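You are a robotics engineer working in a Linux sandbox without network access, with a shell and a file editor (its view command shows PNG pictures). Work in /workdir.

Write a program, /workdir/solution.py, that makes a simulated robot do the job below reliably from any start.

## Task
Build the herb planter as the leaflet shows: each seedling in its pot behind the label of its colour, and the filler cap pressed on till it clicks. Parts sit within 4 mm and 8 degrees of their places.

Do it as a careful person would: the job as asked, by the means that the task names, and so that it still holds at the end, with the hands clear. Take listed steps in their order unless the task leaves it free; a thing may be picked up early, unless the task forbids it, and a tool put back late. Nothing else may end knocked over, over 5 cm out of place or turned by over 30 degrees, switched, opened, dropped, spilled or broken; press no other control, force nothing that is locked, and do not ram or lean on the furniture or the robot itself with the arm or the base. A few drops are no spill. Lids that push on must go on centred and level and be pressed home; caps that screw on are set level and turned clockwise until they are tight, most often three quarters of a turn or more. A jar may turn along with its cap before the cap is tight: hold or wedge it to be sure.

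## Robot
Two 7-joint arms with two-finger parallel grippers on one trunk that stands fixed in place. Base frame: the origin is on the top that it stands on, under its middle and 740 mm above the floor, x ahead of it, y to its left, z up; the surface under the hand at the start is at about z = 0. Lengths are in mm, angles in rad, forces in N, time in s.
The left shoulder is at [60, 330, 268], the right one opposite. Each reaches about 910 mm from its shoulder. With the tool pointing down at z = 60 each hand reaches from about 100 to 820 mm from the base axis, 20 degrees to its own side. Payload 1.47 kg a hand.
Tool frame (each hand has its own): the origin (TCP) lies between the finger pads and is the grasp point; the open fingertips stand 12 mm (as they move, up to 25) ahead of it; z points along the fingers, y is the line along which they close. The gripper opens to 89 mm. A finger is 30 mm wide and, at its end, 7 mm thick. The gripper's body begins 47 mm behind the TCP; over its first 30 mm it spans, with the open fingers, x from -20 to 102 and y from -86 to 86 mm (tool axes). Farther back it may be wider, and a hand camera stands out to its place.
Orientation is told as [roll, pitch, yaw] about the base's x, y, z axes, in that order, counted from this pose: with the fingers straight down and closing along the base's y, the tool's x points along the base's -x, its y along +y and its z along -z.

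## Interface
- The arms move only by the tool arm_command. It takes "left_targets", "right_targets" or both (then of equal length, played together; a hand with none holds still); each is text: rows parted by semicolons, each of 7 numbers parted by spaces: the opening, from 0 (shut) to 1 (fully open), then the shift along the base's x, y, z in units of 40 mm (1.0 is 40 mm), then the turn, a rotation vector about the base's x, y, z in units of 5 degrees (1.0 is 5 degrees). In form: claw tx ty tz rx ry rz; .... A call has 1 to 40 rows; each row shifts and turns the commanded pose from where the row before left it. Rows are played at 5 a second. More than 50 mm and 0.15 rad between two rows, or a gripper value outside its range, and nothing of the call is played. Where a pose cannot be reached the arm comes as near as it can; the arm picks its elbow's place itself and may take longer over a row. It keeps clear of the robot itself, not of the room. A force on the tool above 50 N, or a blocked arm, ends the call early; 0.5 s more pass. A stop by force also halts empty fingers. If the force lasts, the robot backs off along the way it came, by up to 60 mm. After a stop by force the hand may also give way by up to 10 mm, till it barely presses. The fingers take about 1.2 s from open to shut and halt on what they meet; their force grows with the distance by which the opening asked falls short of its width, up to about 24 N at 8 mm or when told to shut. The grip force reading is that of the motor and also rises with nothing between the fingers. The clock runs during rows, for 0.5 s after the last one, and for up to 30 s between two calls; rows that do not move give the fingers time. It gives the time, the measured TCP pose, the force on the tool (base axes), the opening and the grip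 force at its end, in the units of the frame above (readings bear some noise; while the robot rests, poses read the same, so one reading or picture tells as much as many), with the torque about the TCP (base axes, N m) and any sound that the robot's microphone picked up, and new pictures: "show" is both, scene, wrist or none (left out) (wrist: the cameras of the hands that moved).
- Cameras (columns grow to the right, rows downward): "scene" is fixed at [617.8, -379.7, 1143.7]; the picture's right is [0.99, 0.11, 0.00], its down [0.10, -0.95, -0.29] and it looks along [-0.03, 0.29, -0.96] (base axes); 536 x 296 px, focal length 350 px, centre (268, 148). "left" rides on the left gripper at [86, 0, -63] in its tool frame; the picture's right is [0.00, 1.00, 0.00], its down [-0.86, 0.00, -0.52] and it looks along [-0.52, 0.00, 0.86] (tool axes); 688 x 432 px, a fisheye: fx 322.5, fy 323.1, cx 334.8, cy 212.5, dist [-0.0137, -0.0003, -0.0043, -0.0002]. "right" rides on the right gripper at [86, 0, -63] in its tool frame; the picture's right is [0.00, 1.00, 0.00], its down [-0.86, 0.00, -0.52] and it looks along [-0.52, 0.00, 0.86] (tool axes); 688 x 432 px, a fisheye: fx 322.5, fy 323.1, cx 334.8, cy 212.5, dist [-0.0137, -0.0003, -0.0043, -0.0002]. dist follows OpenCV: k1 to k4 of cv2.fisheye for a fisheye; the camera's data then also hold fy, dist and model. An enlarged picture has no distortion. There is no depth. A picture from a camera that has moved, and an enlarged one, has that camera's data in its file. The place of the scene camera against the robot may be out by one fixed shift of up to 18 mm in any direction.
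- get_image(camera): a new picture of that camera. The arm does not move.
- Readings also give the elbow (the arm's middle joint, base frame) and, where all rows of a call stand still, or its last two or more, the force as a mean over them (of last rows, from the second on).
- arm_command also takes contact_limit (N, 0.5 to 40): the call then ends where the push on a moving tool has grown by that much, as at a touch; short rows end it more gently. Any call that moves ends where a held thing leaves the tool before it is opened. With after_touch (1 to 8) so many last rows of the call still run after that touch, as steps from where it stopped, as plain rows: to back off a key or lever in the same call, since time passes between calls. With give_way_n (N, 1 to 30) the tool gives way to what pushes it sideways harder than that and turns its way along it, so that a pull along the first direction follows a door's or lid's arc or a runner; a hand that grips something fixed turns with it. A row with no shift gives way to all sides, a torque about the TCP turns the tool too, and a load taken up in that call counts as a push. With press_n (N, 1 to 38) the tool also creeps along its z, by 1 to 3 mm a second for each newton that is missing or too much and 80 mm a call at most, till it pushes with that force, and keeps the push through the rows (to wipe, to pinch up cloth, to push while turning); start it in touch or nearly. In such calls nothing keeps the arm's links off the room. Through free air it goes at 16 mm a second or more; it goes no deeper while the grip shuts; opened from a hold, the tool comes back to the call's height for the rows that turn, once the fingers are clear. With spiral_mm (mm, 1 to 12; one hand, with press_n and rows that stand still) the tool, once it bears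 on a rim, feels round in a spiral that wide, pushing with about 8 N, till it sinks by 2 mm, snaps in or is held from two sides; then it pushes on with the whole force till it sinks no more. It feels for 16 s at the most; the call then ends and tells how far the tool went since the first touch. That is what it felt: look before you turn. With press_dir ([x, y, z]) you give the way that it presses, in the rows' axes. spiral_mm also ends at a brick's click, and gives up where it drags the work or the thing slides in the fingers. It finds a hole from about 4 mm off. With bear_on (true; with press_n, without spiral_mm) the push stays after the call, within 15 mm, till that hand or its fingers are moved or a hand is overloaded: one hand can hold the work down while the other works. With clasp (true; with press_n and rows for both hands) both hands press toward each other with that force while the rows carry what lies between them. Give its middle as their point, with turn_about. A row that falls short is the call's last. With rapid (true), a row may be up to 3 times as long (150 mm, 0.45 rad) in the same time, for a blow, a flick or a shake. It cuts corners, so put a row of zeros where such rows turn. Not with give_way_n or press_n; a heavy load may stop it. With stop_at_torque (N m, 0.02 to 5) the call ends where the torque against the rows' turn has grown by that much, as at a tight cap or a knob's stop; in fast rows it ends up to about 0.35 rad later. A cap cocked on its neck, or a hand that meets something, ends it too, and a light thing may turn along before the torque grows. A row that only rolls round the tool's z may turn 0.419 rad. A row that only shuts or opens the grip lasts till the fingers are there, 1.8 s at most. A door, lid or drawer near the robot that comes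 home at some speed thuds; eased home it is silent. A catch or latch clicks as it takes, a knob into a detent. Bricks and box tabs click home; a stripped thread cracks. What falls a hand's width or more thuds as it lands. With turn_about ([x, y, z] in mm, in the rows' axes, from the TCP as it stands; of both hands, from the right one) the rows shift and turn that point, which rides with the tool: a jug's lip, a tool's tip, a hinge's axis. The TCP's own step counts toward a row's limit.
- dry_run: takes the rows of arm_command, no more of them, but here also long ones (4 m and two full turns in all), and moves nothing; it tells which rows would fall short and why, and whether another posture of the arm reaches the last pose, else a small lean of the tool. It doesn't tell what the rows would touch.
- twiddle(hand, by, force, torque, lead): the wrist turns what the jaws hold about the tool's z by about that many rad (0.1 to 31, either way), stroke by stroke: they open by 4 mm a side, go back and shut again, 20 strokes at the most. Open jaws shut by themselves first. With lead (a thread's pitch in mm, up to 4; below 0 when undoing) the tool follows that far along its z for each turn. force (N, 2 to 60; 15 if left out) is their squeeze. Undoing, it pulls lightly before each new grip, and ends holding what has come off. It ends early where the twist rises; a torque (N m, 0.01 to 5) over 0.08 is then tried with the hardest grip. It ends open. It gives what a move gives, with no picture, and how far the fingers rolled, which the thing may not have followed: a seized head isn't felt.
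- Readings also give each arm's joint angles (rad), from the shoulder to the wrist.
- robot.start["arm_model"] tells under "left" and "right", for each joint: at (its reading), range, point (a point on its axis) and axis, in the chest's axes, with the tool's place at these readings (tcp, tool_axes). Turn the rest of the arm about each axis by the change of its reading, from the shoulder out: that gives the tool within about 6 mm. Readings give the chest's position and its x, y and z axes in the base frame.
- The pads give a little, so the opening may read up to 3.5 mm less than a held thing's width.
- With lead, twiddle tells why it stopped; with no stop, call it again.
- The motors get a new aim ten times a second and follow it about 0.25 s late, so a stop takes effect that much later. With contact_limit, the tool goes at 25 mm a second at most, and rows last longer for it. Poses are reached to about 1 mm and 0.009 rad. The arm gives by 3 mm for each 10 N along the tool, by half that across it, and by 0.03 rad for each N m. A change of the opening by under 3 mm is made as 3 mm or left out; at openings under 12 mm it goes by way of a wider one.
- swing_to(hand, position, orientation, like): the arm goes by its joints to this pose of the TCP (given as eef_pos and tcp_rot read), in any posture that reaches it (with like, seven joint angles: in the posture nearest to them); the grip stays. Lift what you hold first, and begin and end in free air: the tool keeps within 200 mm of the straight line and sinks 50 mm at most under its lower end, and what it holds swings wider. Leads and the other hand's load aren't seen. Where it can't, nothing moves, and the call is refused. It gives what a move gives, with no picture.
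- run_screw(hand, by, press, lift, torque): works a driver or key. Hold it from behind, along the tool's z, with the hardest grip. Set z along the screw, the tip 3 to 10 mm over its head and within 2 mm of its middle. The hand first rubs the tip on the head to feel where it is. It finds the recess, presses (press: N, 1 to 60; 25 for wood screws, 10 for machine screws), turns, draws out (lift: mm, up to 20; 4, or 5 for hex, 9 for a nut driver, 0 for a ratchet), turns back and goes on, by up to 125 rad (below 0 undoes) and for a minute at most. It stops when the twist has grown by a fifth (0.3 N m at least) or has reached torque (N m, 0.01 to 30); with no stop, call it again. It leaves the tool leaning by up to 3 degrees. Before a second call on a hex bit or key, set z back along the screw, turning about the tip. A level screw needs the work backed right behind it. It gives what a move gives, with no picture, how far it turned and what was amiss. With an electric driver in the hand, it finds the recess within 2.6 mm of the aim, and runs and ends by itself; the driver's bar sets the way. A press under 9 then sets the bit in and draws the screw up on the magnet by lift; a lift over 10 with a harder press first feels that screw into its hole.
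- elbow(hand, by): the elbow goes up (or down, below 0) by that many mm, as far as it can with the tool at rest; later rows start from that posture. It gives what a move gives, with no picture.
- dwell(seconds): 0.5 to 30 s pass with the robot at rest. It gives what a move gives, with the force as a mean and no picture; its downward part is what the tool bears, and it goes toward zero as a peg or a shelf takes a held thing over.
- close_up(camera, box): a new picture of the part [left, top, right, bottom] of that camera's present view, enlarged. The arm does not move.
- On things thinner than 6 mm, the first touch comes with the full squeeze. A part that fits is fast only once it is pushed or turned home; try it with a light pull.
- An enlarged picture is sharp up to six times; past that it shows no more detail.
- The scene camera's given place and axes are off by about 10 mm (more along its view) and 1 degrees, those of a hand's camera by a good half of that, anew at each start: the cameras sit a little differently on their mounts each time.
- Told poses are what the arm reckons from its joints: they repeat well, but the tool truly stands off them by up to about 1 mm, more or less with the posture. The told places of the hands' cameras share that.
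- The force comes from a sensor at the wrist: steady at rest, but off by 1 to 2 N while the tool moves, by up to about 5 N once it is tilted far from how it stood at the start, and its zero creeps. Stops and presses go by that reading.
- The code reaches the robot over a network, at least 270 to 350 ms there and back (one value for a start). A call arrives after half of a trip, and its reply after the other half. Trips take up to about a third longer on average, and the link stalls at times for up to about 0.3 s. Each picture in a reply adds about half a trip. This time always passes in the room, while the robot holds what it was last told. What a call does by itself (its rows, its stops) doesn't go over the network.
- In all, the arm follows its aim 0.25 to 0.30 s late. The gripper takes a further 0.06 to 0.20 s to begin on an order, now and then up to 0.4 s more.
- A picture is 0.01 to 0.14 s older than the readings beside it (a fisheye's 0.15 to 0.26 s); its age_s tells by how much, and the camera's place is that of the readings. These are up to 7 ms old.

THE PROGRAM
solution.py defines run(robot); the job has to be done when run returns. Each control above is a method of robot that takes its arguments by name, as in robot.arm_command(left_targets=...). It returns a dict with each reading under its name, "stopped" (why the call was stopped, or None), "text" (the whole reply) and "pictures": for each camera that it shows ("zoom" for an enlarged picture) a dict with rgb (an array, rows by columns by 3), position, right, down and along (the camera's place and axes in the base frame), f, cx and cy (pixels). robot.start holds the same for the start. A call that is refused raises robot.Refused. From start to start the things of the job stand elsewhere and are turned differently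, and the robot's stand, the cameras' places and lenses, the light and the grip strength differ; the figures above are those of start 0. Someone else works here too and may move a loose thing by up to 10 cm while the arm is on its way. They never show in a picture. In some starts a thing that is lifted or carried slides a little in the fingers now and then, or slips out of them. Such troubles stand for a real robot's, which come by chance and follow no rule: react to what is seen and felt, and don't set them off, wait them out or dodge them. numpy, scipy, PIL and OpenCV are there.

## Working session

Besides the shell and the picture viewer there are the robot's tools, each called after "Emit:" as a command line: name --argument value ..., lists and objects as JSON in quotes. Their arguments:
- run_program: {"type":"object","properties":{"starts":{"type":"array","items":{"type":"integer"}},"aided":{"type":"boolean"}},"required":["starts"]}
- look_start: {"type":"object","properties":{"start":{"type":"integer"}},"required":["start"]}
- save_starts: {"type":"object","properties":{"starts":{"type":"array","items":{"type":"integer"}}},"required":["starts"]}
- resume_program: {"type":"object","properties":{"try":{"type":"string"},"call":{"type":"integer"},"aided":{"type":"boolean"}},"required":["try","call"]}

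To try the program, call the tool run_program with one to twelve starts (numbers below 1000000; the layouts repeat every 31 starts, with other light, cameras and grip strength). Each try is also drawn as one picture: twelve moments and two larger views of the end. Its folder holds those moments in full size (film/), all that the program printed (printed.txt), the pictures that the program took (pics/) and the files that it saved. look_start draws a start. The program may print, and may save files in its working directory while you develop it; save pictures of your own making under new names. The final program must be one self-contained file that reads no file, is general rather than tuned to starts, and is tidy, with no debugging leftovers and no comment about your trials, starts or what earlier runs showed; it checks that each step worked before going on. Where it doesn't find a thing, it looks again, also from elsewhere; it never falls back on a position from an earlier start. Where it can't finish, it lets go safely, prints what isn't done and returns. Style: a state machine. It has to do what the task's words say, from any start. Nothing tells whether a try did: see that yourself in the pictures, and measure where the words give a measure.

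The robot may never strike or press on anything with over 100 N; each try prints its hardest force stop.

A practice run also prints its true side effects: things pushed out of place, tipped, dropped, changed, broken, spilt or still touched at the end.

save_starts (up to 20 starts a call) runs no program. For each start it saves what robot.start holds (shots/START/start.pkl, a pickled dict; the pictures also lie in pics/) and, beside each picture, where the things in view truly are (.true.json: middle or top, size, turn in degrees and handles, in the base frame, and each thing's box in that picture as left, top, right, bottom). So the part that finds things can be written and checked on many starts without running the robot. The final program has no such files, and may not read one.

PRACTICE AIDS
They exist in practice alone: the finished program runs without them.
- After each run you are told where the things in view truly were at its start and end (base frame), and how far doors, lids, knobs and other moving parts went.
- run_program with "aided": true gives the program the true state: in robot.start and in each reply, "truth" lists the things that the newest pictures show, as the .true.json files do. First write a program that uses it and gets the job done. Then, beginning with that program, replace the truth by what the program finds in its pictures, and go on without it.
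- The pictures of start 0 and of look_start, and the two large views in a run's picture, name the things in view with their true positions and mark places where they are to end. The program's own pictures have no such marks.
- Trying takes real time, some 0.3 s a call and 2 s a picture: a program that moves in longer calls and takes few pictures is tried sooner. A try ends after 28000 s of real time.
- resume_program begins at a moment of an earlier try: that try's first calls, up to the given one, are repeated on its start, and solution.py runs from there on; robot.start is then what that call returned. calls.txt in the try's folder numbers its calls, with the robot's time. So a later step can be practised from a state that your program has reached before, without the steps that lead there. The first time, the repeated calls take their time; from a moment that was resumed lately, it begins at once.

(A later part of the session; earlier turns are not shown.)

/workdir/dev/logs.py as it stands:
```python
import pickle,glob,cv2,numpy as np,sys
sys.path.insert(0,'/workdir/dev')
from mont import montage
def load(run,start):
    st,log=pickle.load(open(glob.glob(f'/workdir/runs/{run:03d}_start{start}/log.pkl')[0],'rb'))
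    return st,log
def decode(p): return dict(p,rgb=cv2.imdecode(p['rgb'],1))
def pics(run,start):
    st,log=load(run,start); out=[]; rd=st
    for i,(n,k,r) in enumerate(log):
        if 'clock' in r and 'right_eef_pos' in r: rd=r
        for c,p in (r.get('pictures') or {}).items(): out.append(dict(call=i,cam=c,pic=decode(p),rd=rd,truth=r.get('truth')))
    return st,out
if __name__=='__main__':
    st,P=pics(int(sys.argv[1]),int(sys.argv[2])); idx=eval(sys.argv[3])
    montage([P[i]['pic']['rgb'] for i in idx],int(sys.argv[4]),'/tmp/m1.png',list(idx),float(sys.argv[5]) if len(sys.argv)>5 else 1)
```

```bash
cd /workdir/dev; sed -n 330,650p src/70_job.py; cat harness.py
```

```text
        """The part can't be taken as it lies. Before room is made for it, it is made sure of from near by."""
        self.arm.asked = FULL_OPENING
        views = list(islice(self.look_around(self.part.middle, 220), 2)) if self.steps[1].part else []
        match = self.room.locate(self.part, views) if views else Match(self.part.pose)
        note('closer', pr(match.pose), 'E%.2f C%.2f' % (match.edges, match.colours), truth_of(self.part))
        if not match.good:
            return self.start_afresh
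        self.part.pose, self.part.score = match.pose, 1.0
        return self.make_room

    def make_room(self):
        """If the part lies against the planter, that is pushed away from it on the mat."""
        trough = self.steps[0].part
        walls = [trough.pose @ spin(z=90 * side) @ shift(trough.kind.shape.size[side % 2] / 2) for side in range(4)]
        gaps = [carried(inv(wall), self.part.middle)[0, 0] for wall in walls]
        gap, wall = max(gaps), walls[np.argmax(gaps)]
        way = -wall[:3, 0]
        on_mat = [length for length in range(22, SHOVE + 1, 5)
                  if (abs(carried(inv(self.mat), trough.middle + length * way)[0, :2]) < MAT_PLAY).all()]
        stroke = Planner(self.arm, self.room, trough).shove(wall, on_mat[-1]) if on_mat and -10 < gap < 70 else None
        note('shove', gap, way, on_mat[-1:], stroke and pr(stroke[0] @ HAND_DOWN))
        if stroke is None:
            return self.push_clear
        self.arm.set_opening(0)
        if self.travel(stroke[0]):
            self.arm.follow(stroke[1:], 4, contact_limit=32)
            pushed = max(0, distance(self.arm.pose, stroke[0]) - 11)
            note('pushed', pushed, self.arm.force, self.arm.reading['stopped'])
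            self.room.move(trough, shift(*pushed * way) @ trough.pose)
            self.arm.follow([shift(*-8 * way) @ self.arm.pose], 5)
        self.rise(LOOK_HEIGHT)
        self.arm.asked = FULL_OPENING
        self.room.strike_off(self.part)
        if not any(map(self.track_planter, self.look_around(trough.middle, 330))):
            raise Stuck('the planter is not to be seen')
        return self.choose

    def push_clear(self):
        """A part that lies too near other things to be taken is pushed into the open."""
        stroke = Planner(self.arm, self.room, self.part).nudge(NUDGE)
        note('nudge', self.part.middle, stroke and (pr(stroke[0] @ HAND_DOWN), (stroke[1] - stroke[0])[:2, 3]))
        if stroke is None:
            return self.start_afresh
        self.arm.set_opening(0)
        if self.travel(stroke[0]):
            self.arm.follow(stroke[1:], 3, contact_limit=4)
            note('nudged', self.arm.pose[:3, 3] - stroke[1][:3, 3], self.arm.force, self.arm.reading['stopped'])
            self.part.pose = shift(*(self.arm.pose - stroke[0])[:2, 3]) @ self.part.pose
        self.rise(LOOK_HEIGHT)
        self.room.strike_off(self.part)
        return self.choose

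    def start_afresh(self):
        """No grip was found: the arm takes its usual posture, and the parts are looked for anew."""
        self.go_home()
        self.step.failed, self.step.tries = (), self.step.tries + 1
        for part in self.room.loose(self.step.kind):
            self.room.strike_off(part)
        return self.choose

    def approach(self):
        """Looks at the part from above its grip and again from just over it, since it may have been moved."""
        part, plan, views = self.part, self.plan, []
        self.arm.asked = plan.grip.wide
        for close in (False, True):
            take = part.pose @ plan.hold
            top = carried(part.pose, part.kind.shape.bulk(3000))[:, 2].max()
            over = top + CLEARANCE - carried(take, hand_points(plan.grip.wide))[:, 2].min()
            if close:
                self.arm.follow([shift(z=over) @ take] * 3, 20)
            elif not self.travel(shift(z=max(LOOK_HEIGHT, over + 50)) @ take):
                return self.back_off
            views.append(self.look())
            self.room.refresh(views[-1], but=part)
            match = self.room.locate(part, views[-1:])
            note('look', pr(match.pose), 'E%.2f C%.2f' % (match.edges, match.colours), truth_of(part))
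            if not match.good or distance(match.pose, part.pose) > 9:
                self.room.strike_off(part)
                self.room.search(part.kind, views[-1:])
                return self.choose
            part.pose = match.pose
        part.pose = self.room.locate(part, views).pose
        note('both', pr(part.pose))
        return self.grasp

    def back_off(self):
        """The grip has come to nothing. By turns: another grip is tried, a new search is made, or room."""
        self.step.failed += (self.part.pose @ self.plan.hold,)
        self.rise(50)
        if len(self.step.failed) % 3 == 2:
            self.room.strike_off(self.part)
        return self.choose if len(self.step.failed) % 3 else self.look_closer

    def grasp(self):
        part, grip, planner = self.part, self.plan.grip, Planner(self.arm, self.room, self.part)
        take = part.pose @ self.plan.hold
        rise = planner.rise(take, hand_points(grip.width, grip.wide))
        if rise > grip.slack + 1.5:
            return self.choose
        take = shift(z=rise) @ take
        self.arm.follow([shift(z=self.arm.pose[2, 3] - take[2, 3]) @ take] * 2)
        short = self.descend(self.arm.pose[2, 3] - take[2, 3], 6, 5)
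        if short > max(2.5, grip.slack - rise):
            return self.back_off
        if short > 1:
            self.rise(1)
        self.arm.set_opening(max(grip.shut, grip.width - 9) if grip.width > 24 else grip.shut)
        note('shut', self.arm.width, self.arm.squeeze, 'F', self.arm.force, 'off', self.arm.pose[:3, 3] - take[:3, 3])
        if abs(self.arm.width - grip.width + 1) > 4:
            self.arm.set_opening(max(grip.wide, self.arm.width + 6))
            return self.back_off
        part.score, self.arm.slipped, self.arm.asked = 1.0, False, grip.shut
        self.arm.sounds.clear()
        view = self.look()
        slack = (inv(view.tool) @ take)[:3, 3] * (1, 0, 1)
        self.in_hand = shift(*slack) @ inv(take) @ part.pose
        squashed = np.diag([1, self.arm.width / grip.width if grip.shut else 1, 1, 1]) @ self.in_hand
        match = fit(part.kind.shape, view.tool @ squashed, (0.6, 0.5, 0.5, 0.4, 0.4, 0.4), [view], beside_fingers,
                    view.tool[:3, :3])
        self.shown = inv(view.tool) @ match.pose
        note('held', pr(inv(squashed) @ self.shown), 'E%.2f C%.2f' % (match.edges, match.colours), truth_in_hand(self, view))
        if tilt_of(part.pose) < 1 and part.lowest < BOARD_TOP + 3 and part.kind.name.endswith(('pot', 'seedling')):
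            self.spots.append(frame(part.pose[:3, 3]))
        return self.lift

    def lift(self):
        load = carried(self.arm.pose, self.load)
        self.rise(max(20, CARRY_LEVEL - load[:, 2].min(), CLEARANCE - self.planner().tight.gaps(load).min()))
        view = self.look()
        if not self.measure_in_hand(view):
            return self.recover
        self.room.refresh(view, but=self.part)
        self.attempts, self.sighted = 0, False
        return self.carry

    def recover(self):
        """The part has left the fingers. Unless it may have dropped into its seat, it is looked for anew."""
        print(f'The {self.part.kind.name} has slipped from the fingers.')
        self.part.pose, self.in_hand = self.arm.pose @ self.in_hand, None
        if norm((self.part.pose - self.goal())[:2, 3]) < 8:
            return self.release
        self.room.strike_off(self.part)
        self.arm.set_opening(self.plan.grip.wide)
        return self.choose

    # ------------------------------------------------------------------------------------------------ placing it

    def carry(self):
        self.attempts += 1
        if self.attempts > MOST_ROUNDS or not self.held_well():
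            return self.set_aside
        goal = self.goal()
        clear = CLEARANCE - self.planner().loose.gaps(carried(goal, self.part.kind.shape.bulk(1500))).min()
        hover = min(max(clear, self.step.depth * self.seating + CLEARANCE), 62)
        if self.travel(shift(z=hover) @ goal @ inv(self.in_hand)):
            return self.align
        self.rise(30)
        return self.look_again if self.measure_in_hand(self.look()) else self.recover

    def look_again(self):
        """Something wasn't as the map has it: the place that the part goes to is viewed from farther off."""
        for view in self.look_around(self.goal()[:3, 3], 380):
            self.room.refresh(view, but=self.part)
            if not self.fitting or self.track_planter(view):
                self.sighted = True
                return self.carry
        raise Stuck('the planter is not to be seen')

    def align(self):
        """Measures the part and the planter in one picture and corrects, till the part hangs just over its seat."""
        height = self.step.depth * self.seating + 5
        for _ in range(4):
            view = self.look()
            if not self.measure_in_hand(view):
                return self.recover
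            if not self.held_well():
                return self.set_aside
            if self.fitting and not self.track_planter(view) and not self.sighted:
                return self.look_again
            held, wanted = view.tool @ self.in_hand, shift(z=height) @ self.goal()
            miss, askew = wanted[:3, 3] - held[:3, 3], norm(turn_between(held, wanted))
            note('miss', miss, 'askew %.1f' % askew)
            if norm(miss[:2]) > 20:
                return self.carry
            tool = wanted @ inv(self.in_hand) if askew > 0.7 else shift(*miss) @ view.tool
            self.arm.follow([shift(z=max(0, -miss[2])) @ tool, tool, tool], 10)
            if norm(miss) < 2 and askew < 1.5:
                break
        return self.insert

    def insert(self):
        """Lowers the part till it rests, or as far as the fingers have room. If it meets a rim, it tries beside."""
        grip, start, seated = self.plan.grip, self.arm.pose, self.goal() @ inv(self.in_hand)
        early = self.planner().rise(seated, hand_points(grip.width, grip.width + 10))
        overshoot, limit = (2.5, 7) if self.step.carrier else (6, 12)
        lowest = seated[2, 3] + (early or -overshoot)
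        tips = self.part.kind.name == 'deck' and self.attempts == 1  # with one end on the rim, it goes half way in
        leeway = max((0.35 if tips else 0.6) * self.step.depth, early + 1.5)
        for aside in DITHER:
            if any(aside):
                above = shift(*self.planter().pose[:3, :2] @ aside) @ start
                self.arm.follow([shift(z=start[2, 3] - self.arm.pose[2, 3]) @ self.arm.pose, above, above], 5)
            self.descend(self.arm.pose[2, 3] - lowest, limit, 2)
            short = self.arm.pose[2, 3] - seated[2, 3]
            note('insert', aside, 'early %.1f short %.1f' % (early, short))
            if self.arm.slipped or not self.fitting or short < leeway:
                self.proud = np.clip(short, 0, 5.5) * (self.step is self.steps[-1])
                return self.release
        self.rise(start[2, 3] - self.arm.pose[2, 3])
        self.sighted = False
        return self.carry

    def set_aside(self):
        """A part that can't be placed as it is held is set down in the open, to be taken anew."""
        print(f'The {self.part.kind.name} is set down for a new grip.')
        tool = self.planner().parking(self.spots, inv(self.in_hand), self.plan)
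        note('park', pr(tool @ HAND_DOWN), pr(tool @ self.in_hand))
        self.plan, self.seating = replace(self.plan, goal=tool @ self.in_hand), False
        self.rise(40)
        if not self.travel(shift(z=40) @ tool) and self.arm.slipped:
            return self.recover
        self.descend(self.arm.pose[2, 3] - tool[2, 3] + 3, 7, 2)
        return self.release

    def release(self):
        self.part.pose, self.in_hand = self.goal(), None
        self.arm.set_opening(min(self.plan.grip.wide, self.plan.grip.width + 20))
        self.rise(LOOK_HEIGHT - 15)
        return self.check

    def sits_right(self, part, place, views):
        """Measures a part that should be at this place; gives the match, and whether it is near enough."""
        spread, most_off, most_askew = SEAT_CHECKS.get(part.kind.name, SEAT_CHECKS[None])
        match = self.room.measure(part, views, spread, place)
        off = norm(Part(part.kind, match.pose).middle - Part(part.kind, place).middle)
        note('check', part.kind.name, pr(inv(place) @ match.pose), 'off %.1f E%.2f C%.2f' % (off, match.edges, match.colours), truth_of(part))
        return match, match.plain and off < most_off and norm(turn_between(match.pose, place)) < most_askew

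    def check(self):
        """Sees that the part sits as it should, if need be from other sides; if it doesn't, it is taken again."""
        part, views = self.part, []
        for view in islice(chain([self.look()], self.look_around(part.middle, 230)), 3):
            views.append(view)
            if self.fitting:
                self.track_planter(view)
            match, right = self.sits_right(part, shift(z=self.proud) @ self.goal(), views[-2:])
            if right or (match.good and not self.seating) or (self.step is self.steps[-1] and self.heard_click()):
                part.pose, part.placed = part.kind.nearest_turn(match.pose, self.mat), self.seating
                self.step.part = part if self.seating else None
                return self.choose
        print(f'The {part.kind.name} does not sit as it should.')
        self.room.strike_off(part)
        self.room.search(part.kind, views[::-1], part.middle)
        return self.choose

    # ------------------------------------------------------------------------------------------------ finishing

    def heard_click(self):
        return any('snap' in sound or 'click' in sound for sound in self.arm.sounds)

    def press(self):
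        """Presses on the cap with shut fingers, harder by degrees, till it clicks."""
        cap = self.steps[-1].part
        self.arm.set_opening(0)
        planner, top = Planner(self.arm, self.room, cap), carried(cap.pose, [(0, 0, cap.kind.shape.size[2])])[0]
        touch = min((tool_pose(top + (0, 0, fingertip(0)), yaw) for yaw in range(0, 360, 15)),
                    key=lambda pose: planner.stance(pose, hand_points(0)))
        if not self.travel(shift(z=8) @ touch):
            raise Stuck('the cap cannot be reached')
        self.descend(14, 3, 2)
        for force in PRESS_FORCES:
            if not self.heard_click():
                self.arm.push_down(force)
                note('press', force, self.arm.pose[:3, 3] - touch[:3, 3], self.arm.force, self.arm.sounds)
        self.rise(LOOK_HEIGHT)
        self.clicked, self.proud = self.heard_click(), 0.0
        if not self.clicked:
            raise Stuck('the cap did not click')
        return self.inspect

    def inspect(self):
        """A last look from two sides at the cloches, the labels and the gauge; what has left its seat is done again."""
        self.arm.set_opening(FULL_OPENING)
        views = list(filter(None, (self.look_from(self.planter().middle, 270, yaw, -5) for yaw in (100, 260))))
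        for view in views:
            self.track_planter(view)
        for self.step in self.steps[-8:-1]:
            self.part = self.step.part
            place = self.part.kind.nearest_turn(self.seat(self.step), self.part.pose)
            if views and not self.sits_right(self.part, place, views)[1] and not self.step.inspected:
                self.step.inspected, self.step.part, self.part.placed = True, None, False
                self.plan, self.seating = replace(self.plan, goal=place), True
                return self.check
        return self.leave

    def let_go(self):
        """Sets down whatever is still held."""
        if self.in_hand is not None:
            self.descend(max(0, carried(self.arm.pose, self.load)[:, 2].min()), 4, 3)
            self.arm.set_opening(self.plan.grip.wide)
            self.in_hand = None
        return self.leave

    def leave(self):
        self.rise(max(0, SAFE_LEVEL - self.arm.pose[2, 3]))
        return None

    def report(self):
        undone = [step.kind.name for step in self.steps if step.part is None]
        if not self.clicked:
            undone.append("the cap's click")
        print('Not done: ' + ', '.join(undone) if undone else 'The herb planter is built.')


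def run(robot):
    Job(robot).run()


# ---- development harness (not part of the final program)
import pickle as _pickle, traceback as _tb, time as _time, zlib as _zlib, base64 as _b64
DROP = globals().get('DROP', 0.0); SNAP = globals().get('SNAP'); ONLY = globals().get('ONLY')
class _Proxy:
    def __init__(s, robot):
        s._r = robot; s.start = dict(robot.start); s.Refused = robot.Refused; s.log = []; s.truth = robot.start.get('truth'); s.clock = 0
        s.job = None; s.state = None; s.drop_in = None; s.base = 0
        s.rng = np.random.default_rng(int(abs(robot.start.get('right_eef_pos', [1])[0]) * 1000) + globals().get('SEED', 0))
    def raw(s, name, **k):
        try: r = getattr(s._r, name)(**k)
        except s._r.Refused as e:
            s.log.append((name, k, {'refused': str(e)})); print('   refused', name, str(e)[:150]); raise
        q = dict(r)
        if q.get('pictures'):
            q['pictures'] = {c: dict(p, rgb=cv2.imencode('.png', p['rgb'])[1]) for c, p in q['pictures'].items()}
        if r.get('truth') is not None and r.get('pictures'): s.truth = r['truth']
        s.clock = r.get('clock', s.clock)
        s.log.append((name, k, q)); return r
    def arm_command(s, **k):
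        if s.drop_in is not None and s.state == 'carry' and 'right_targets' in k and 'contact_limit' not in k:
            rows = k['right_targets'].split('; '); r = int(s.drop_in * max(1, len(rows) - 3)); s.drop_in = None
            shut = rows[0].split()[0]; wide = '%.4f' % min(1, (s.job.plan.grip.width + 25) / 89)
            rows = rows[:r] + [wide + ' ' + row.split(' ', 1)[1] for row in rows[r:r + 2]] + [wide + ' 0 0 0 0 0 0'] * 2
            a = s.raw('arm_command', right_targets='; '.join(rows))
            note('INJECTED drop', s.job.part.kind.name, a['right_eef_pos'])
            s.raw('arm_command', right_targets='; '.join([wide + ' 0 0 1 0 0 0'] * 2))
            a = dict(s.raw('arm_command', right_targets='; '.join([shut + ' 0 0 0 0 0 0'] * 2)))
            a['stopped'] = 'the held thing left the tool'; return a
        return s.raw('arm_command', **k)
    def __getattr__(s, name):
        return lambda **k: s.raw(name, **k)
def _snap(j):
    parts = j.room.parts + j.room.lost + j.room.phantoms
    return _zlib.compress(_pickle.dumps(dict(start={k: v for k, v in PROXY.start.items() if k not in ('pictures', 'truth')}, parts=[(p.kind.name, p.pose, p.score, p.placed) for p in parts], n=(len(j.room.parts), len(j.room.lost)),
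        steps=[(parts.index(t.part) if t.part in parts else None, t.tries, t.inspected, t.failed) for t in j.steps], fixed=j.room.fixed, mat=j.mat, spots=j.spots,
        mount=j.arm.mount_error, wb=j.arm.white_balance, asked=j.arm.asked, clicked=j.clicked, sounds=j.arm.sounds, pose=j.arm.pose, reading={k: v for k, v in j.arm.reading.items() if k not in ('pictures', 'truth')})))
def _restore(j, d):
    parts = [Part(j.kinds[n], *rest) for n, *rest in d['parts']]; a, b = d['n']
    j.room.parts, j.room.lost, j.room.phantoms, j.room.fixed = parts[:a], parts[a:a + b], parts[a + b:], d['fixed']
    for t, (i, t.tries, t.inspected, t.failed) in zip(j.steps, d['steps']): t.part = None if i is None else parts[i]
    j.mat, j.spots, j.clicked = d['mat'], d['spots'], d['clicked']
    j.arm.mount_error, j.arm.white_balance, j.arm.asked, j.arm.sounds, j.arm.pose = d['mount'], d['wb'], d['asked'], d['sounds'], d['pose']
def run(robot):
    import builtins
    p = _Proxy(robot); globals()['PROXY'] = p; t0 = _time.process_time(); snaps = {}
    trace = open('trace.txt', 'w')
    def note(*a):
        if a[0] == '>':
            p.state = a[1]
            if a[1] == 'choose': snaps[p.base + len(p.log)] = _snap(p.job)
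            if a[1] == 'lift':
                j = p.job; chance = DROP * (1 if j.step.tries == 1 else 0.25) * (0.3 if j.step in j.steps[:2] else 1)
                if globals().get('SWIVEL') and j.step.tries == 1 and j.steps.index(j.step) in SWIVEL:
                    arm, g, how = j.arm, j.plan.grip, SWIVEL[j.steps.index(j.step)]
                    if how == 'blind':
                        m = j.measure_in_hand
                        def blind(v):
                            r = m(v); j.seen = False; j.measure_in_hand = m; return r
                        j.measure_in_hand = blind
                    else:
                        to = [arm.pose @ PADS @ spin(y=s * how) @ inv(PADS) for s in (1, -1)]
                        to = min(to, key=lambda t: j.planner().rise(t, hand_points(g.width, g.wide)) + tilt_of(t @ HAND_DOWN) / 20 + min(arm.strain(t), 99))
                        to = shift(z=j.planner().rise(to, hand_points(g.width, g.wide))) @ to
                        builtins.print('INJECTED swivel', j.part.kind.name, pr(inv(arm.pose) @ to), file=trace)
                        arm.set_opening(g.wide); arm.follow([to, to]); arm.set_opening(g.shut); arm.slipped = False
                p.drop_in = p.rng.random() ** 0.7 if p.rng.random() < chance else None
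        builtins.print('[%3d %4.0fs p%d]' % (p.base + len(p.log), p.clock, sum(1 for l in p.log if l[2].get('pictures'))), *a, file=trace, flush=True)
    def both(*a):
        note(*a); builtins.print(*a)
    globals()['note'] = note; globals()['print'] = both
    np.set_printoptions(suppress=True, precision=2, linewidth=160)
    try:
        if SNAP:
            d = _pickle.loads(_zlib.decompress(_b64.b64decode(SNAP[1]))); p.base = SNAP[0]
            p.start = {**d['start'], **d['reading'], **{k: v for k, v in p.start.items() if v is not None and k != 'arm_model'}}
        p.job = Job(p)
        if SNAP:
            j = p.job; _restore(j, d); j.prepare = j.choose; j.step = next((t for t in j.steps if t.part is None), None)
            if j.step: j.step.tries = 0
            if globals().get('FIRST'): j.part = j.room.loose(j.step.kind)[0]; j.prepare = getattr(j, FIRST)
            if globals().get('MORE'):
                last = j.steps[j.steps.index(j.step) + MORE - 1]; ch = j.choose
                def choose(): return j.leave if last.part else ch()
                j.choose = choose
        p.job.run()
    except Exception: both(_tb.format_exc())
    finally:
        both('calls', len(p.log), 'clock', p.clock, 'cpu', round(_time.process_time() - t0), 'MB', __import__('resource').getrusage(0).ru_maxrss // 1024, 'limits', [__import__('resource').getrlimit(i) for i in (0, 2, 9)])
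        _pickle.dump((dict(p.start), p.log), open('log.pkl', 'wb')); _pickle.dump(snaps, open('snaps.pkl', 'wb'))
def pr(T):
    return '(%.1f %.1f %.1f) r(%.1f %.1f %.1f)' % (*T[:3, 3], *Rotation.from_matrix(T[:3, :3]).as_euler('xyz', degrees=True))
_NAME = {'basil seedling':'green seedling','perilla seedling':'purple seedling','marjoram seedling':'yellow seedling','basil label':'green label','perilla label':'purple label','marjoram label':'yellow label','pot':'pot','cloche':'cloche','gauge':'gauge','cap':'cap','trough':'trough','deck':'deck'}
def truth_of(part):
    T = [t for t in (PROXY.truth or []) if any(k in t['name'] and v == part.kind.name for k, v in _NAME.items())]
    if not T: return ''
    t = min(T, key=lambda t: norm(part.middle - t['centre'])); return 'truth %s yaw %s tilt %s' % (t['centre'], t['yaw'], t['tilt'])
def truth_in_hand(job, view):
    T = [t for t in (PROXY.truth or []) if any(k in t['name'] and v == job.part.kind.name for k, v in _NAME.items())]
    if not T: return ''
    P = view.tool @ job.in_hand; mid = carried(P, [job.part.kind.shape.size * (0, 0, 0.5)])[0]
    t = min(T, key=lambda t: norm(mid - t['centre'])); return 'TRUE-est %s tilt %s/%.0f' % (((t['centre'] - mid) @ view.tool[:3, :3]).round(1), t['tilt'], tilt_of(P))
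Arm.force = property(lambda s: np.array(s.reading[s.side + '_contact_force']))
```

Emit:
save_starts --starts '[49]'

```text
shots/49: start.pkl, pics/000_scene.true.json, pics/000_right.true.json, pics/000_left.true.json
```

```bash
cd /workdir/dev; cat off.py; cat ../runs/033_start49/calls.txt | head -24; cat ../runs/033_start49/pics/054_right.json; ls ../runs/027_start25 ../runs/027_start25/pics | head -20; tail -5 ../runs/027_start25/calls.txt
```

```text
from logs import *
import sol; from sol import *
import time
np.set_printoptions(suppress=True,precision=2,linewidth=170)
class FakeRobot:
    def __init__(s,st): s.start=st
def views_of(run,start):
    st,P=pics(run,start); arms={h:Arm(FakeRobot(st),h) for h in('left','right')}; V=[]
    for p in P:
        a=arms[p['cam']]; a.take_in(p['rd']); v=View(a,p['pic']); v.truth=p['truth']; V.append(v)
    return arms,V
def draw(view,items,visible=None):
    im=view.rgb.copy(); visible=visible or (lambda v,P:v.read(v.clear,v.project(P))>0)
    im=cv2.resize(im,None,fx=2,fy=2,interpolation=cv2.INTER_CUBIC)
    for shape,pose in items:
        o=Outline(view,shape,pose,visible)
        for u in view.project(carried(pose,o.points)): cv2.circle(im,(int(round(u[0]*2+.5)),int(round(u[1]*2+.5))),0,(255,0,255),-1)
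    return im
def pr(T):
    return '(%.1f %.1f %.1f) r(%.1f %.1f %.1f)'%(*T[:3,3],*Rotation.from_matrix(T[:3,:3]).as_euler('xyz',degrees=True))
SETS=[(7,0),(7,14),(8,2),(8,5),(8,7),(8,8),(8,10),(8,16)]
vis=lambda v,P:v.read(v.clear,v.project(P))>0
def fresh(v):
    for k in('clear','beyond_load','colours','edge_maps'): v.__dict__.pop(k,None)
def calibrated(run,start,D=[None],n=11):
    D[0]=D[0] or deck_shape()
    arms,V=views_of(run,start); C=V[:n]
    ms=[fit(D[0],shift(430,41,24),(6,6,6,1,1,2),[v],vis) for v in C]
    ok=[m.good and Outline(v,D[0],m.pose,vis).share>.5 for v,m in zip(C,ms)]
    C=[v for v,o in zip(C,ok) if o]
    m=calibrate(arms["right"],D[0],dict(zip(C,[m.pose for m,o in zip(ms,ok) if o])),vis)
    px=np.vstack([v.read(v.rgb,v.project(carried(m.pose,Outline(v,D[0],m.pose,vis).skin['white']))) for v in C]).astype(float)
    px=px[(px.max(1)<245)&(px.min(1)>150)]; w=np.median(px/px.mean(1,keepdims=True),0); arms['right'].white_balance=1/w
    for v in V: fresh(v)
    m.used=C
    return arms,V,m
def truths(V):
    T={}
    for v in V:
        for t in v.truth: T[(t['name'],tuple(t['centre']))]=t
    return list(T.values())
NAME={'basil seedling':'green seedling','perilla seedling':'purple seedling','marjoram seedling':'yellow seedling','basil label':'green label','perilla label':'purple label','marjoram label':'yellow label','pot':'pot','cloche':'cloche','gauge':'gauge','cap':'cap','trough':'trough','deck':'deck'}
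def kname(t):
    k=[v for k,v in NAME.items() if k in t['name']]; return k[0] if k else None
def err(part,T):
    c=[t for t in T if kname(t)==part.kind.name]
    if not c: return None,None
    t=min(c,key=lambda t:norm(part.middle-t['centre'])); return part.middle-t['centre'],t
import re,zlib
def traced(run,start):
    tr=open(f'/workdir/runs/{run:03d}_start{start}/trace.txt').read(); arms,V=views_of(run,start)
    m=re.search(r'calibrated.*mount \((\S+) (\S+) (\S+)\) r\((\S+) (\S+) (\S+)\) \[(.*?)\]',tr)
    if m:
        g=[float(x) for x in m.groups()[:6]]
        arms['right'].mount_error=frame(g[:3],Rotation.from_euler('xyz',g[3:],degrees=True).as_matrix()); arms['right'].white_balance=np.array([float(x) for x in m[7].split()])
    return arms,V
def snapshot(run,start,call):
    """job as it was at the last choose before that call, and all views"""
    S=pickle.load(open(f'/workdir/runs/{run:03d}_start{start}/snaps.pkl','rb')); d=pickle.loads(zlib.decompress(S[max(k for k in S if k<=call)]))
    j=Job(FakeRobot({**d['start'],**d['reading']}))
    parts = [Part(j.kinds[n], *rest) for n, *rest in d['parts']]; a, b = d['n']
    j.room.parts, j.room.lost, j.room.phantoms, j.room.fixed = parts[:a], parts[a:a + b], parts[a + b:], d['fixed']
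    for t, (i, t.tries, t.inspected, t.failed) in zip(j.steps, d['steps']): t.part = None if i is None else parts[i]
    j.mat, j.spots, j.clicked = d['mat'], d['spots'], d['clicked']
    j.arm.mount_error, j.arm.white_balance, j.arm.asked, j.arm.pose = d['mount'], d['wb'], d['asked'], d['pose']
    j.step=next((t for t in j.steps if t.part is None),None)
    st,P=pics(run,start); V=[]; keep=j.arm.reading
    for p in P:
        j.arm.take_in(p['rd']); v=View(j.arm,p['pic']); v.truth=p['truth']; V.append(v)
    j.arm.take_in(keep); j.arm.pose=d['pose']
    return j,V
def verbose():
    sol.note=lambda *a: print(*a); sol.pr=pr
1 4.3 s swing_to
2 5.6 s arm_command
3 9.4 s swing_to
4 10.7 s arm_command
5 11.0 s dry_run
6 13.9 s arm_command
7 15.6 s arm_command
8 15.9 s get_image
9 16.5 s dry_run
10 20.6 s arm_command
11 21.9 s arm_command
12 22.2 s get_image
13 22.8 s dry_run
14 27.9 s arm_command
15 28.3 s get_image
16 28.8 s dry_run
17 32.5 s arm_command
18 33.1 s get_image
19 33.6 s dry_run
20 37.8 s arm_command
21 39.2 s arm_command
22 39.5 s get_image
23 40.1 s dry_run
24 43.6 s arm_command
{"position": [441.2, 44.2, 259.4], "right": [0.6416, -0.7671, 0.0048], "down": [-0.7662, -0.6405, 0.0519], "along": [-0.0367, -0.0369, -0.9987], "f": 322.5, "cx": 334.8, "cy": 212.5, "fy": 323.1, "dist": [-0.0137, -0.0003, -0.0043, -0.0002], "model": "fisheye", "age_s": 0.186}../runs/027_start25:
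calls.txt
film
film.png
pics
printed.txt
solution.py
trace.txt

../runs/027_start25/pics:
000_left.json
000_left.png
000_right.json
000_right.png
000_scene.json
000_scene.png
011_right.json
011_right.png
016_right.json
016_right.png
74 196.6 s arm_command
75 196.9 s get_image
76 197.6 s dry_run
77 203.9 s arm_command
78 204.3 s get_image
```

View /workdir/runs/033_start49/film.png

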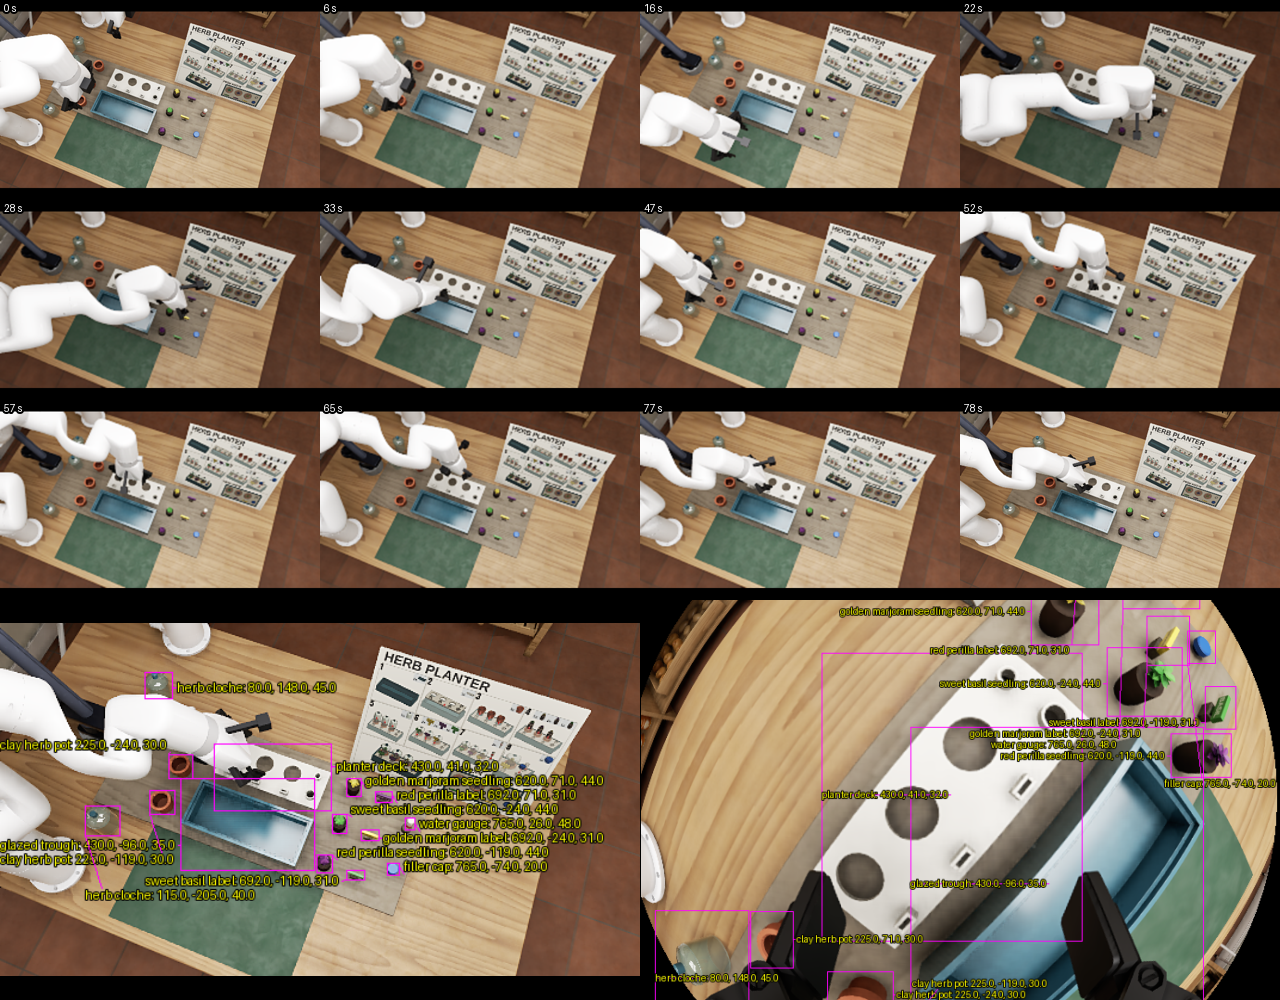

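```bash
cd /workdir/runs; tail -12 027_start25/trace.txt | cut -c1-200; for r in 033_start43 033_start47 033_start51 033_start54; do sed -n 40,44p $r/calls.txt | tr '\n' ' '; echo; done; ls -la --time-style=full-iso 033_start*/printed.txt 033_start*/solution.py | awk '{print $6,$7,$9}'; cat /sys/fs/cgroup/memory.max /sys/fs/cgroup/memory.events 2>/dev/null; dmesg 2>/dev/null | tail -5
```

```text
[ 50  125s p14] patch cloche [ 406 -126   46] 0.89
[ 50  125s p14] search cloche 1 3 []
[ 59  155s p17] patch cloche [ 526 -127   61] 1.2
[ 59  155s p17] patch cloche [ 532 -118   70] 1.2
[ 59  155s p17] patch cloche [ 541 -127   61] 1.2
[ 59  155s p17] patch cloche [ 547 -118   70] 1.2
[ 59  155s p17] search cloche 1 3 []
[ 68  179s p20] patch cloche [ 525 -110   37] 1.2
[ 68  179s p20] patch cloche [ 525 -104   52] 1.2
[ 68  179s p20] patch cloche [ 525 -104   67] 1.2
[ 68  179s p20] patch cloche [534 -98  76] 1.2
[ 68  179s p20] search cloche 1 3 []
40 77.7 s arm_command 41 78.2 s get_image 42 78.7 s dry_run 43 83.5 s arm_command 44 85.1 s arm_command 
40 81.0 s arm_command 41 81.4 s get_image 42 82.0 s dry_run 43 88.7 s arm_command 44 89.3 s get_image 
40 77.1 s arm_command 41 77.4 s get_image 42 77.8 s dry_run 43 82.8 s arm_command 44 83.5 s get_image 
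40 83.7 s arm_command 41 84.0 s get_image 42 84.5 s dry_run 43 89.5 s arm_command 44 91.0 s arm_command 
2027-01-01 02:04:16.734069726 033_start43/printed.txt
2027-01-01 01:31:35.783630780 033_start43/solution.py
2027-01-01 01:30:44.006694656 033_start44/printed.txt
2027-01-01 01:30:43.682290014 033_start44/solution.py
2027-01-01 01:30:03.376875926 033_start45/printed.txt
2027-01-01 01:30:03.077608982 033_start45/solution.py
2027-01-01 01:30:05.926722349 033_start46/printed.txt
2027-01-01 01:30:05.576310969 033_start46/solution.py
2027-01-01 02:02:32.998065350 033_start47/printed.txt
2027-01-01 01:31:48.556722476 033_start47/solution.py
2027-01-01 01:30:05.993983229 033_start48/printed.txt
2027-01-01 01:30:05.667320524 033_start48/solution.py
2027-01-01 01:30:05.926722349 033_start49/printed.txt
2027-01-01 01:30:05.571974986 033_start49/solution.py
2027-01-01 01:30:43.837984825 033_start50/printed.txt
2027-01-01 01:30:40.507748904 033_start50/solution.py
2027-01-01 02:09:44.074083532 033_start51/printed.txt
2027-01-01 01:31:49.927265436 033_start51/solution.py
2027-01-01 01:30:43.747516311 033_start52/printed.txt
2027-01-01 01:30:40.449613822 033_start52/solution.py
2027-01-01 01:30:37.837984572 033_start53/printed.txt
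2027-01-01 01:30:37.554058351 033_start53/solution.py
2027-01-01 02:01:37.114062993 033_start54/printed.txt
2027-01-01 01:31:42.533258608 033_start54/solution.py
```

```bash
cd /workdir/runs; for r in 033_start49 027_start25 033_start43 033_start47; do echo $r; stat -c '%z %n' $r/solution.py $r/printed.txt $r/calls.txt $r/film.png $r/pics/*_right.json | sort | cut -c12-19,36- | (head -16; echo ...; tail -4); done 2>&1 | cut -c1-80
```

```text
033_start49
01:30:05 033_start49/solution.py
01:30:05 033_start49/printed.txt
01:30:05 033_start49/pics/000_right.json
01:30:22 033_start49/pics/010_right.json
01:30:30 033_start49/pics/016_right.json
01:30:37 033_start49/pics/020_right.json
01:30:44 033_start49/pics/023_right.json
01:30:53 033_start49/pics/029_right.json
01:31:00 033_start49/pics/032_right.json
01:31:15 033_start49/pics/038_right.json
01:31:24 033_start49/pics/042_right.json
01:31:35 033_start49/pics/046_right.json
01:31:46 033_start49/pics/050_right.json
01:31:52 033_start49/pics/054_right.json
01:35:02 033_start49/film.png
01:35:02 033_start49/calls.txt
...
027_start25
20:59:05 027_start25/solution.py
20:59:08 027_start25/printed.txt
20:59:08 027_start25/pics/000_right.json
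20:59:23 027_start25/pics/011_right.json
20:59:29 027_start25/pics/016_right.json
20:59:35 027_start25/pics/020_right.json
20:59:40 027_start25/pics/023_right.json
20:59:46 027_start25/pics/029_right.json
20:59:50 027_start25/pics/032_right.json
21:00:00 027_start25/pics/038_right.json
21:00:05 027_start25/pics/042_right.json
21:00:12 027_start25/pics/046_right.json
21:00:18 027_start25/pics/050_right.json
21:00:23 027_start25/pics/054_right.json
21:02:30 027_start25/pics/058_right.json
21:02:34 027_start25/pics/062_right.json
...
033_start43
01:31:35 033_start43/solution.py
01:31:36 033_start43/pics/000_right.json
01:31:56 033_start43/pics/011_right.json
01:32:05 033_start43/pics/016_right.json
01:32:13 033_start43/pics/020_right.json
01:32:20 033_start43/pics/023_right.json
01:32:29 033_start43/pics/029_right.json
01:32:35 033_start43/pics/032_right.json
01:32:59 033_start43/pics/038_right.json
01:33:06 033_start43/pics/042_right.json
01:34:56 033_start43/pics/046_right.json
01:35:05 033_start43/pics/050_right.json
01:35:12 033_start43/pics/054_right.json
01:43:26 033_start43/pics/059_right.json
01:43:32 033_start43/pics/061_right.json
01:43:45 033_start43/pics/067_right.json
...
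033_start47
01:31:48 033_start47/solution.py
01:31:49 033_start47/pics/000_right.json
01:32:11 033_start47/pics/010_right.json
01:32:19 033_start47/pics/016_right.json
01:32:27 033_start47/pics/020_right.json
01:32:33 033_start47/pics/023_right.json
01:32:41 033_start47/pics/029_right.json
01:32:47 033_start47/pics/032_right.json
01:33:08 033_start47/pics/038_right.json
01:34:57 033_start47/pics/042_right.json
01:35:06 033_start47/pics/046_right.json
01:35:14 033_start47/pics/050_right.json
01:35:22 033_start47/pics/054_right.json
01:43:27 033_start47/pics/058_right.json
01:43:32 033_start47/pics/060_right.json
01:43:44 033_start47/pics/066_right.json
...
```

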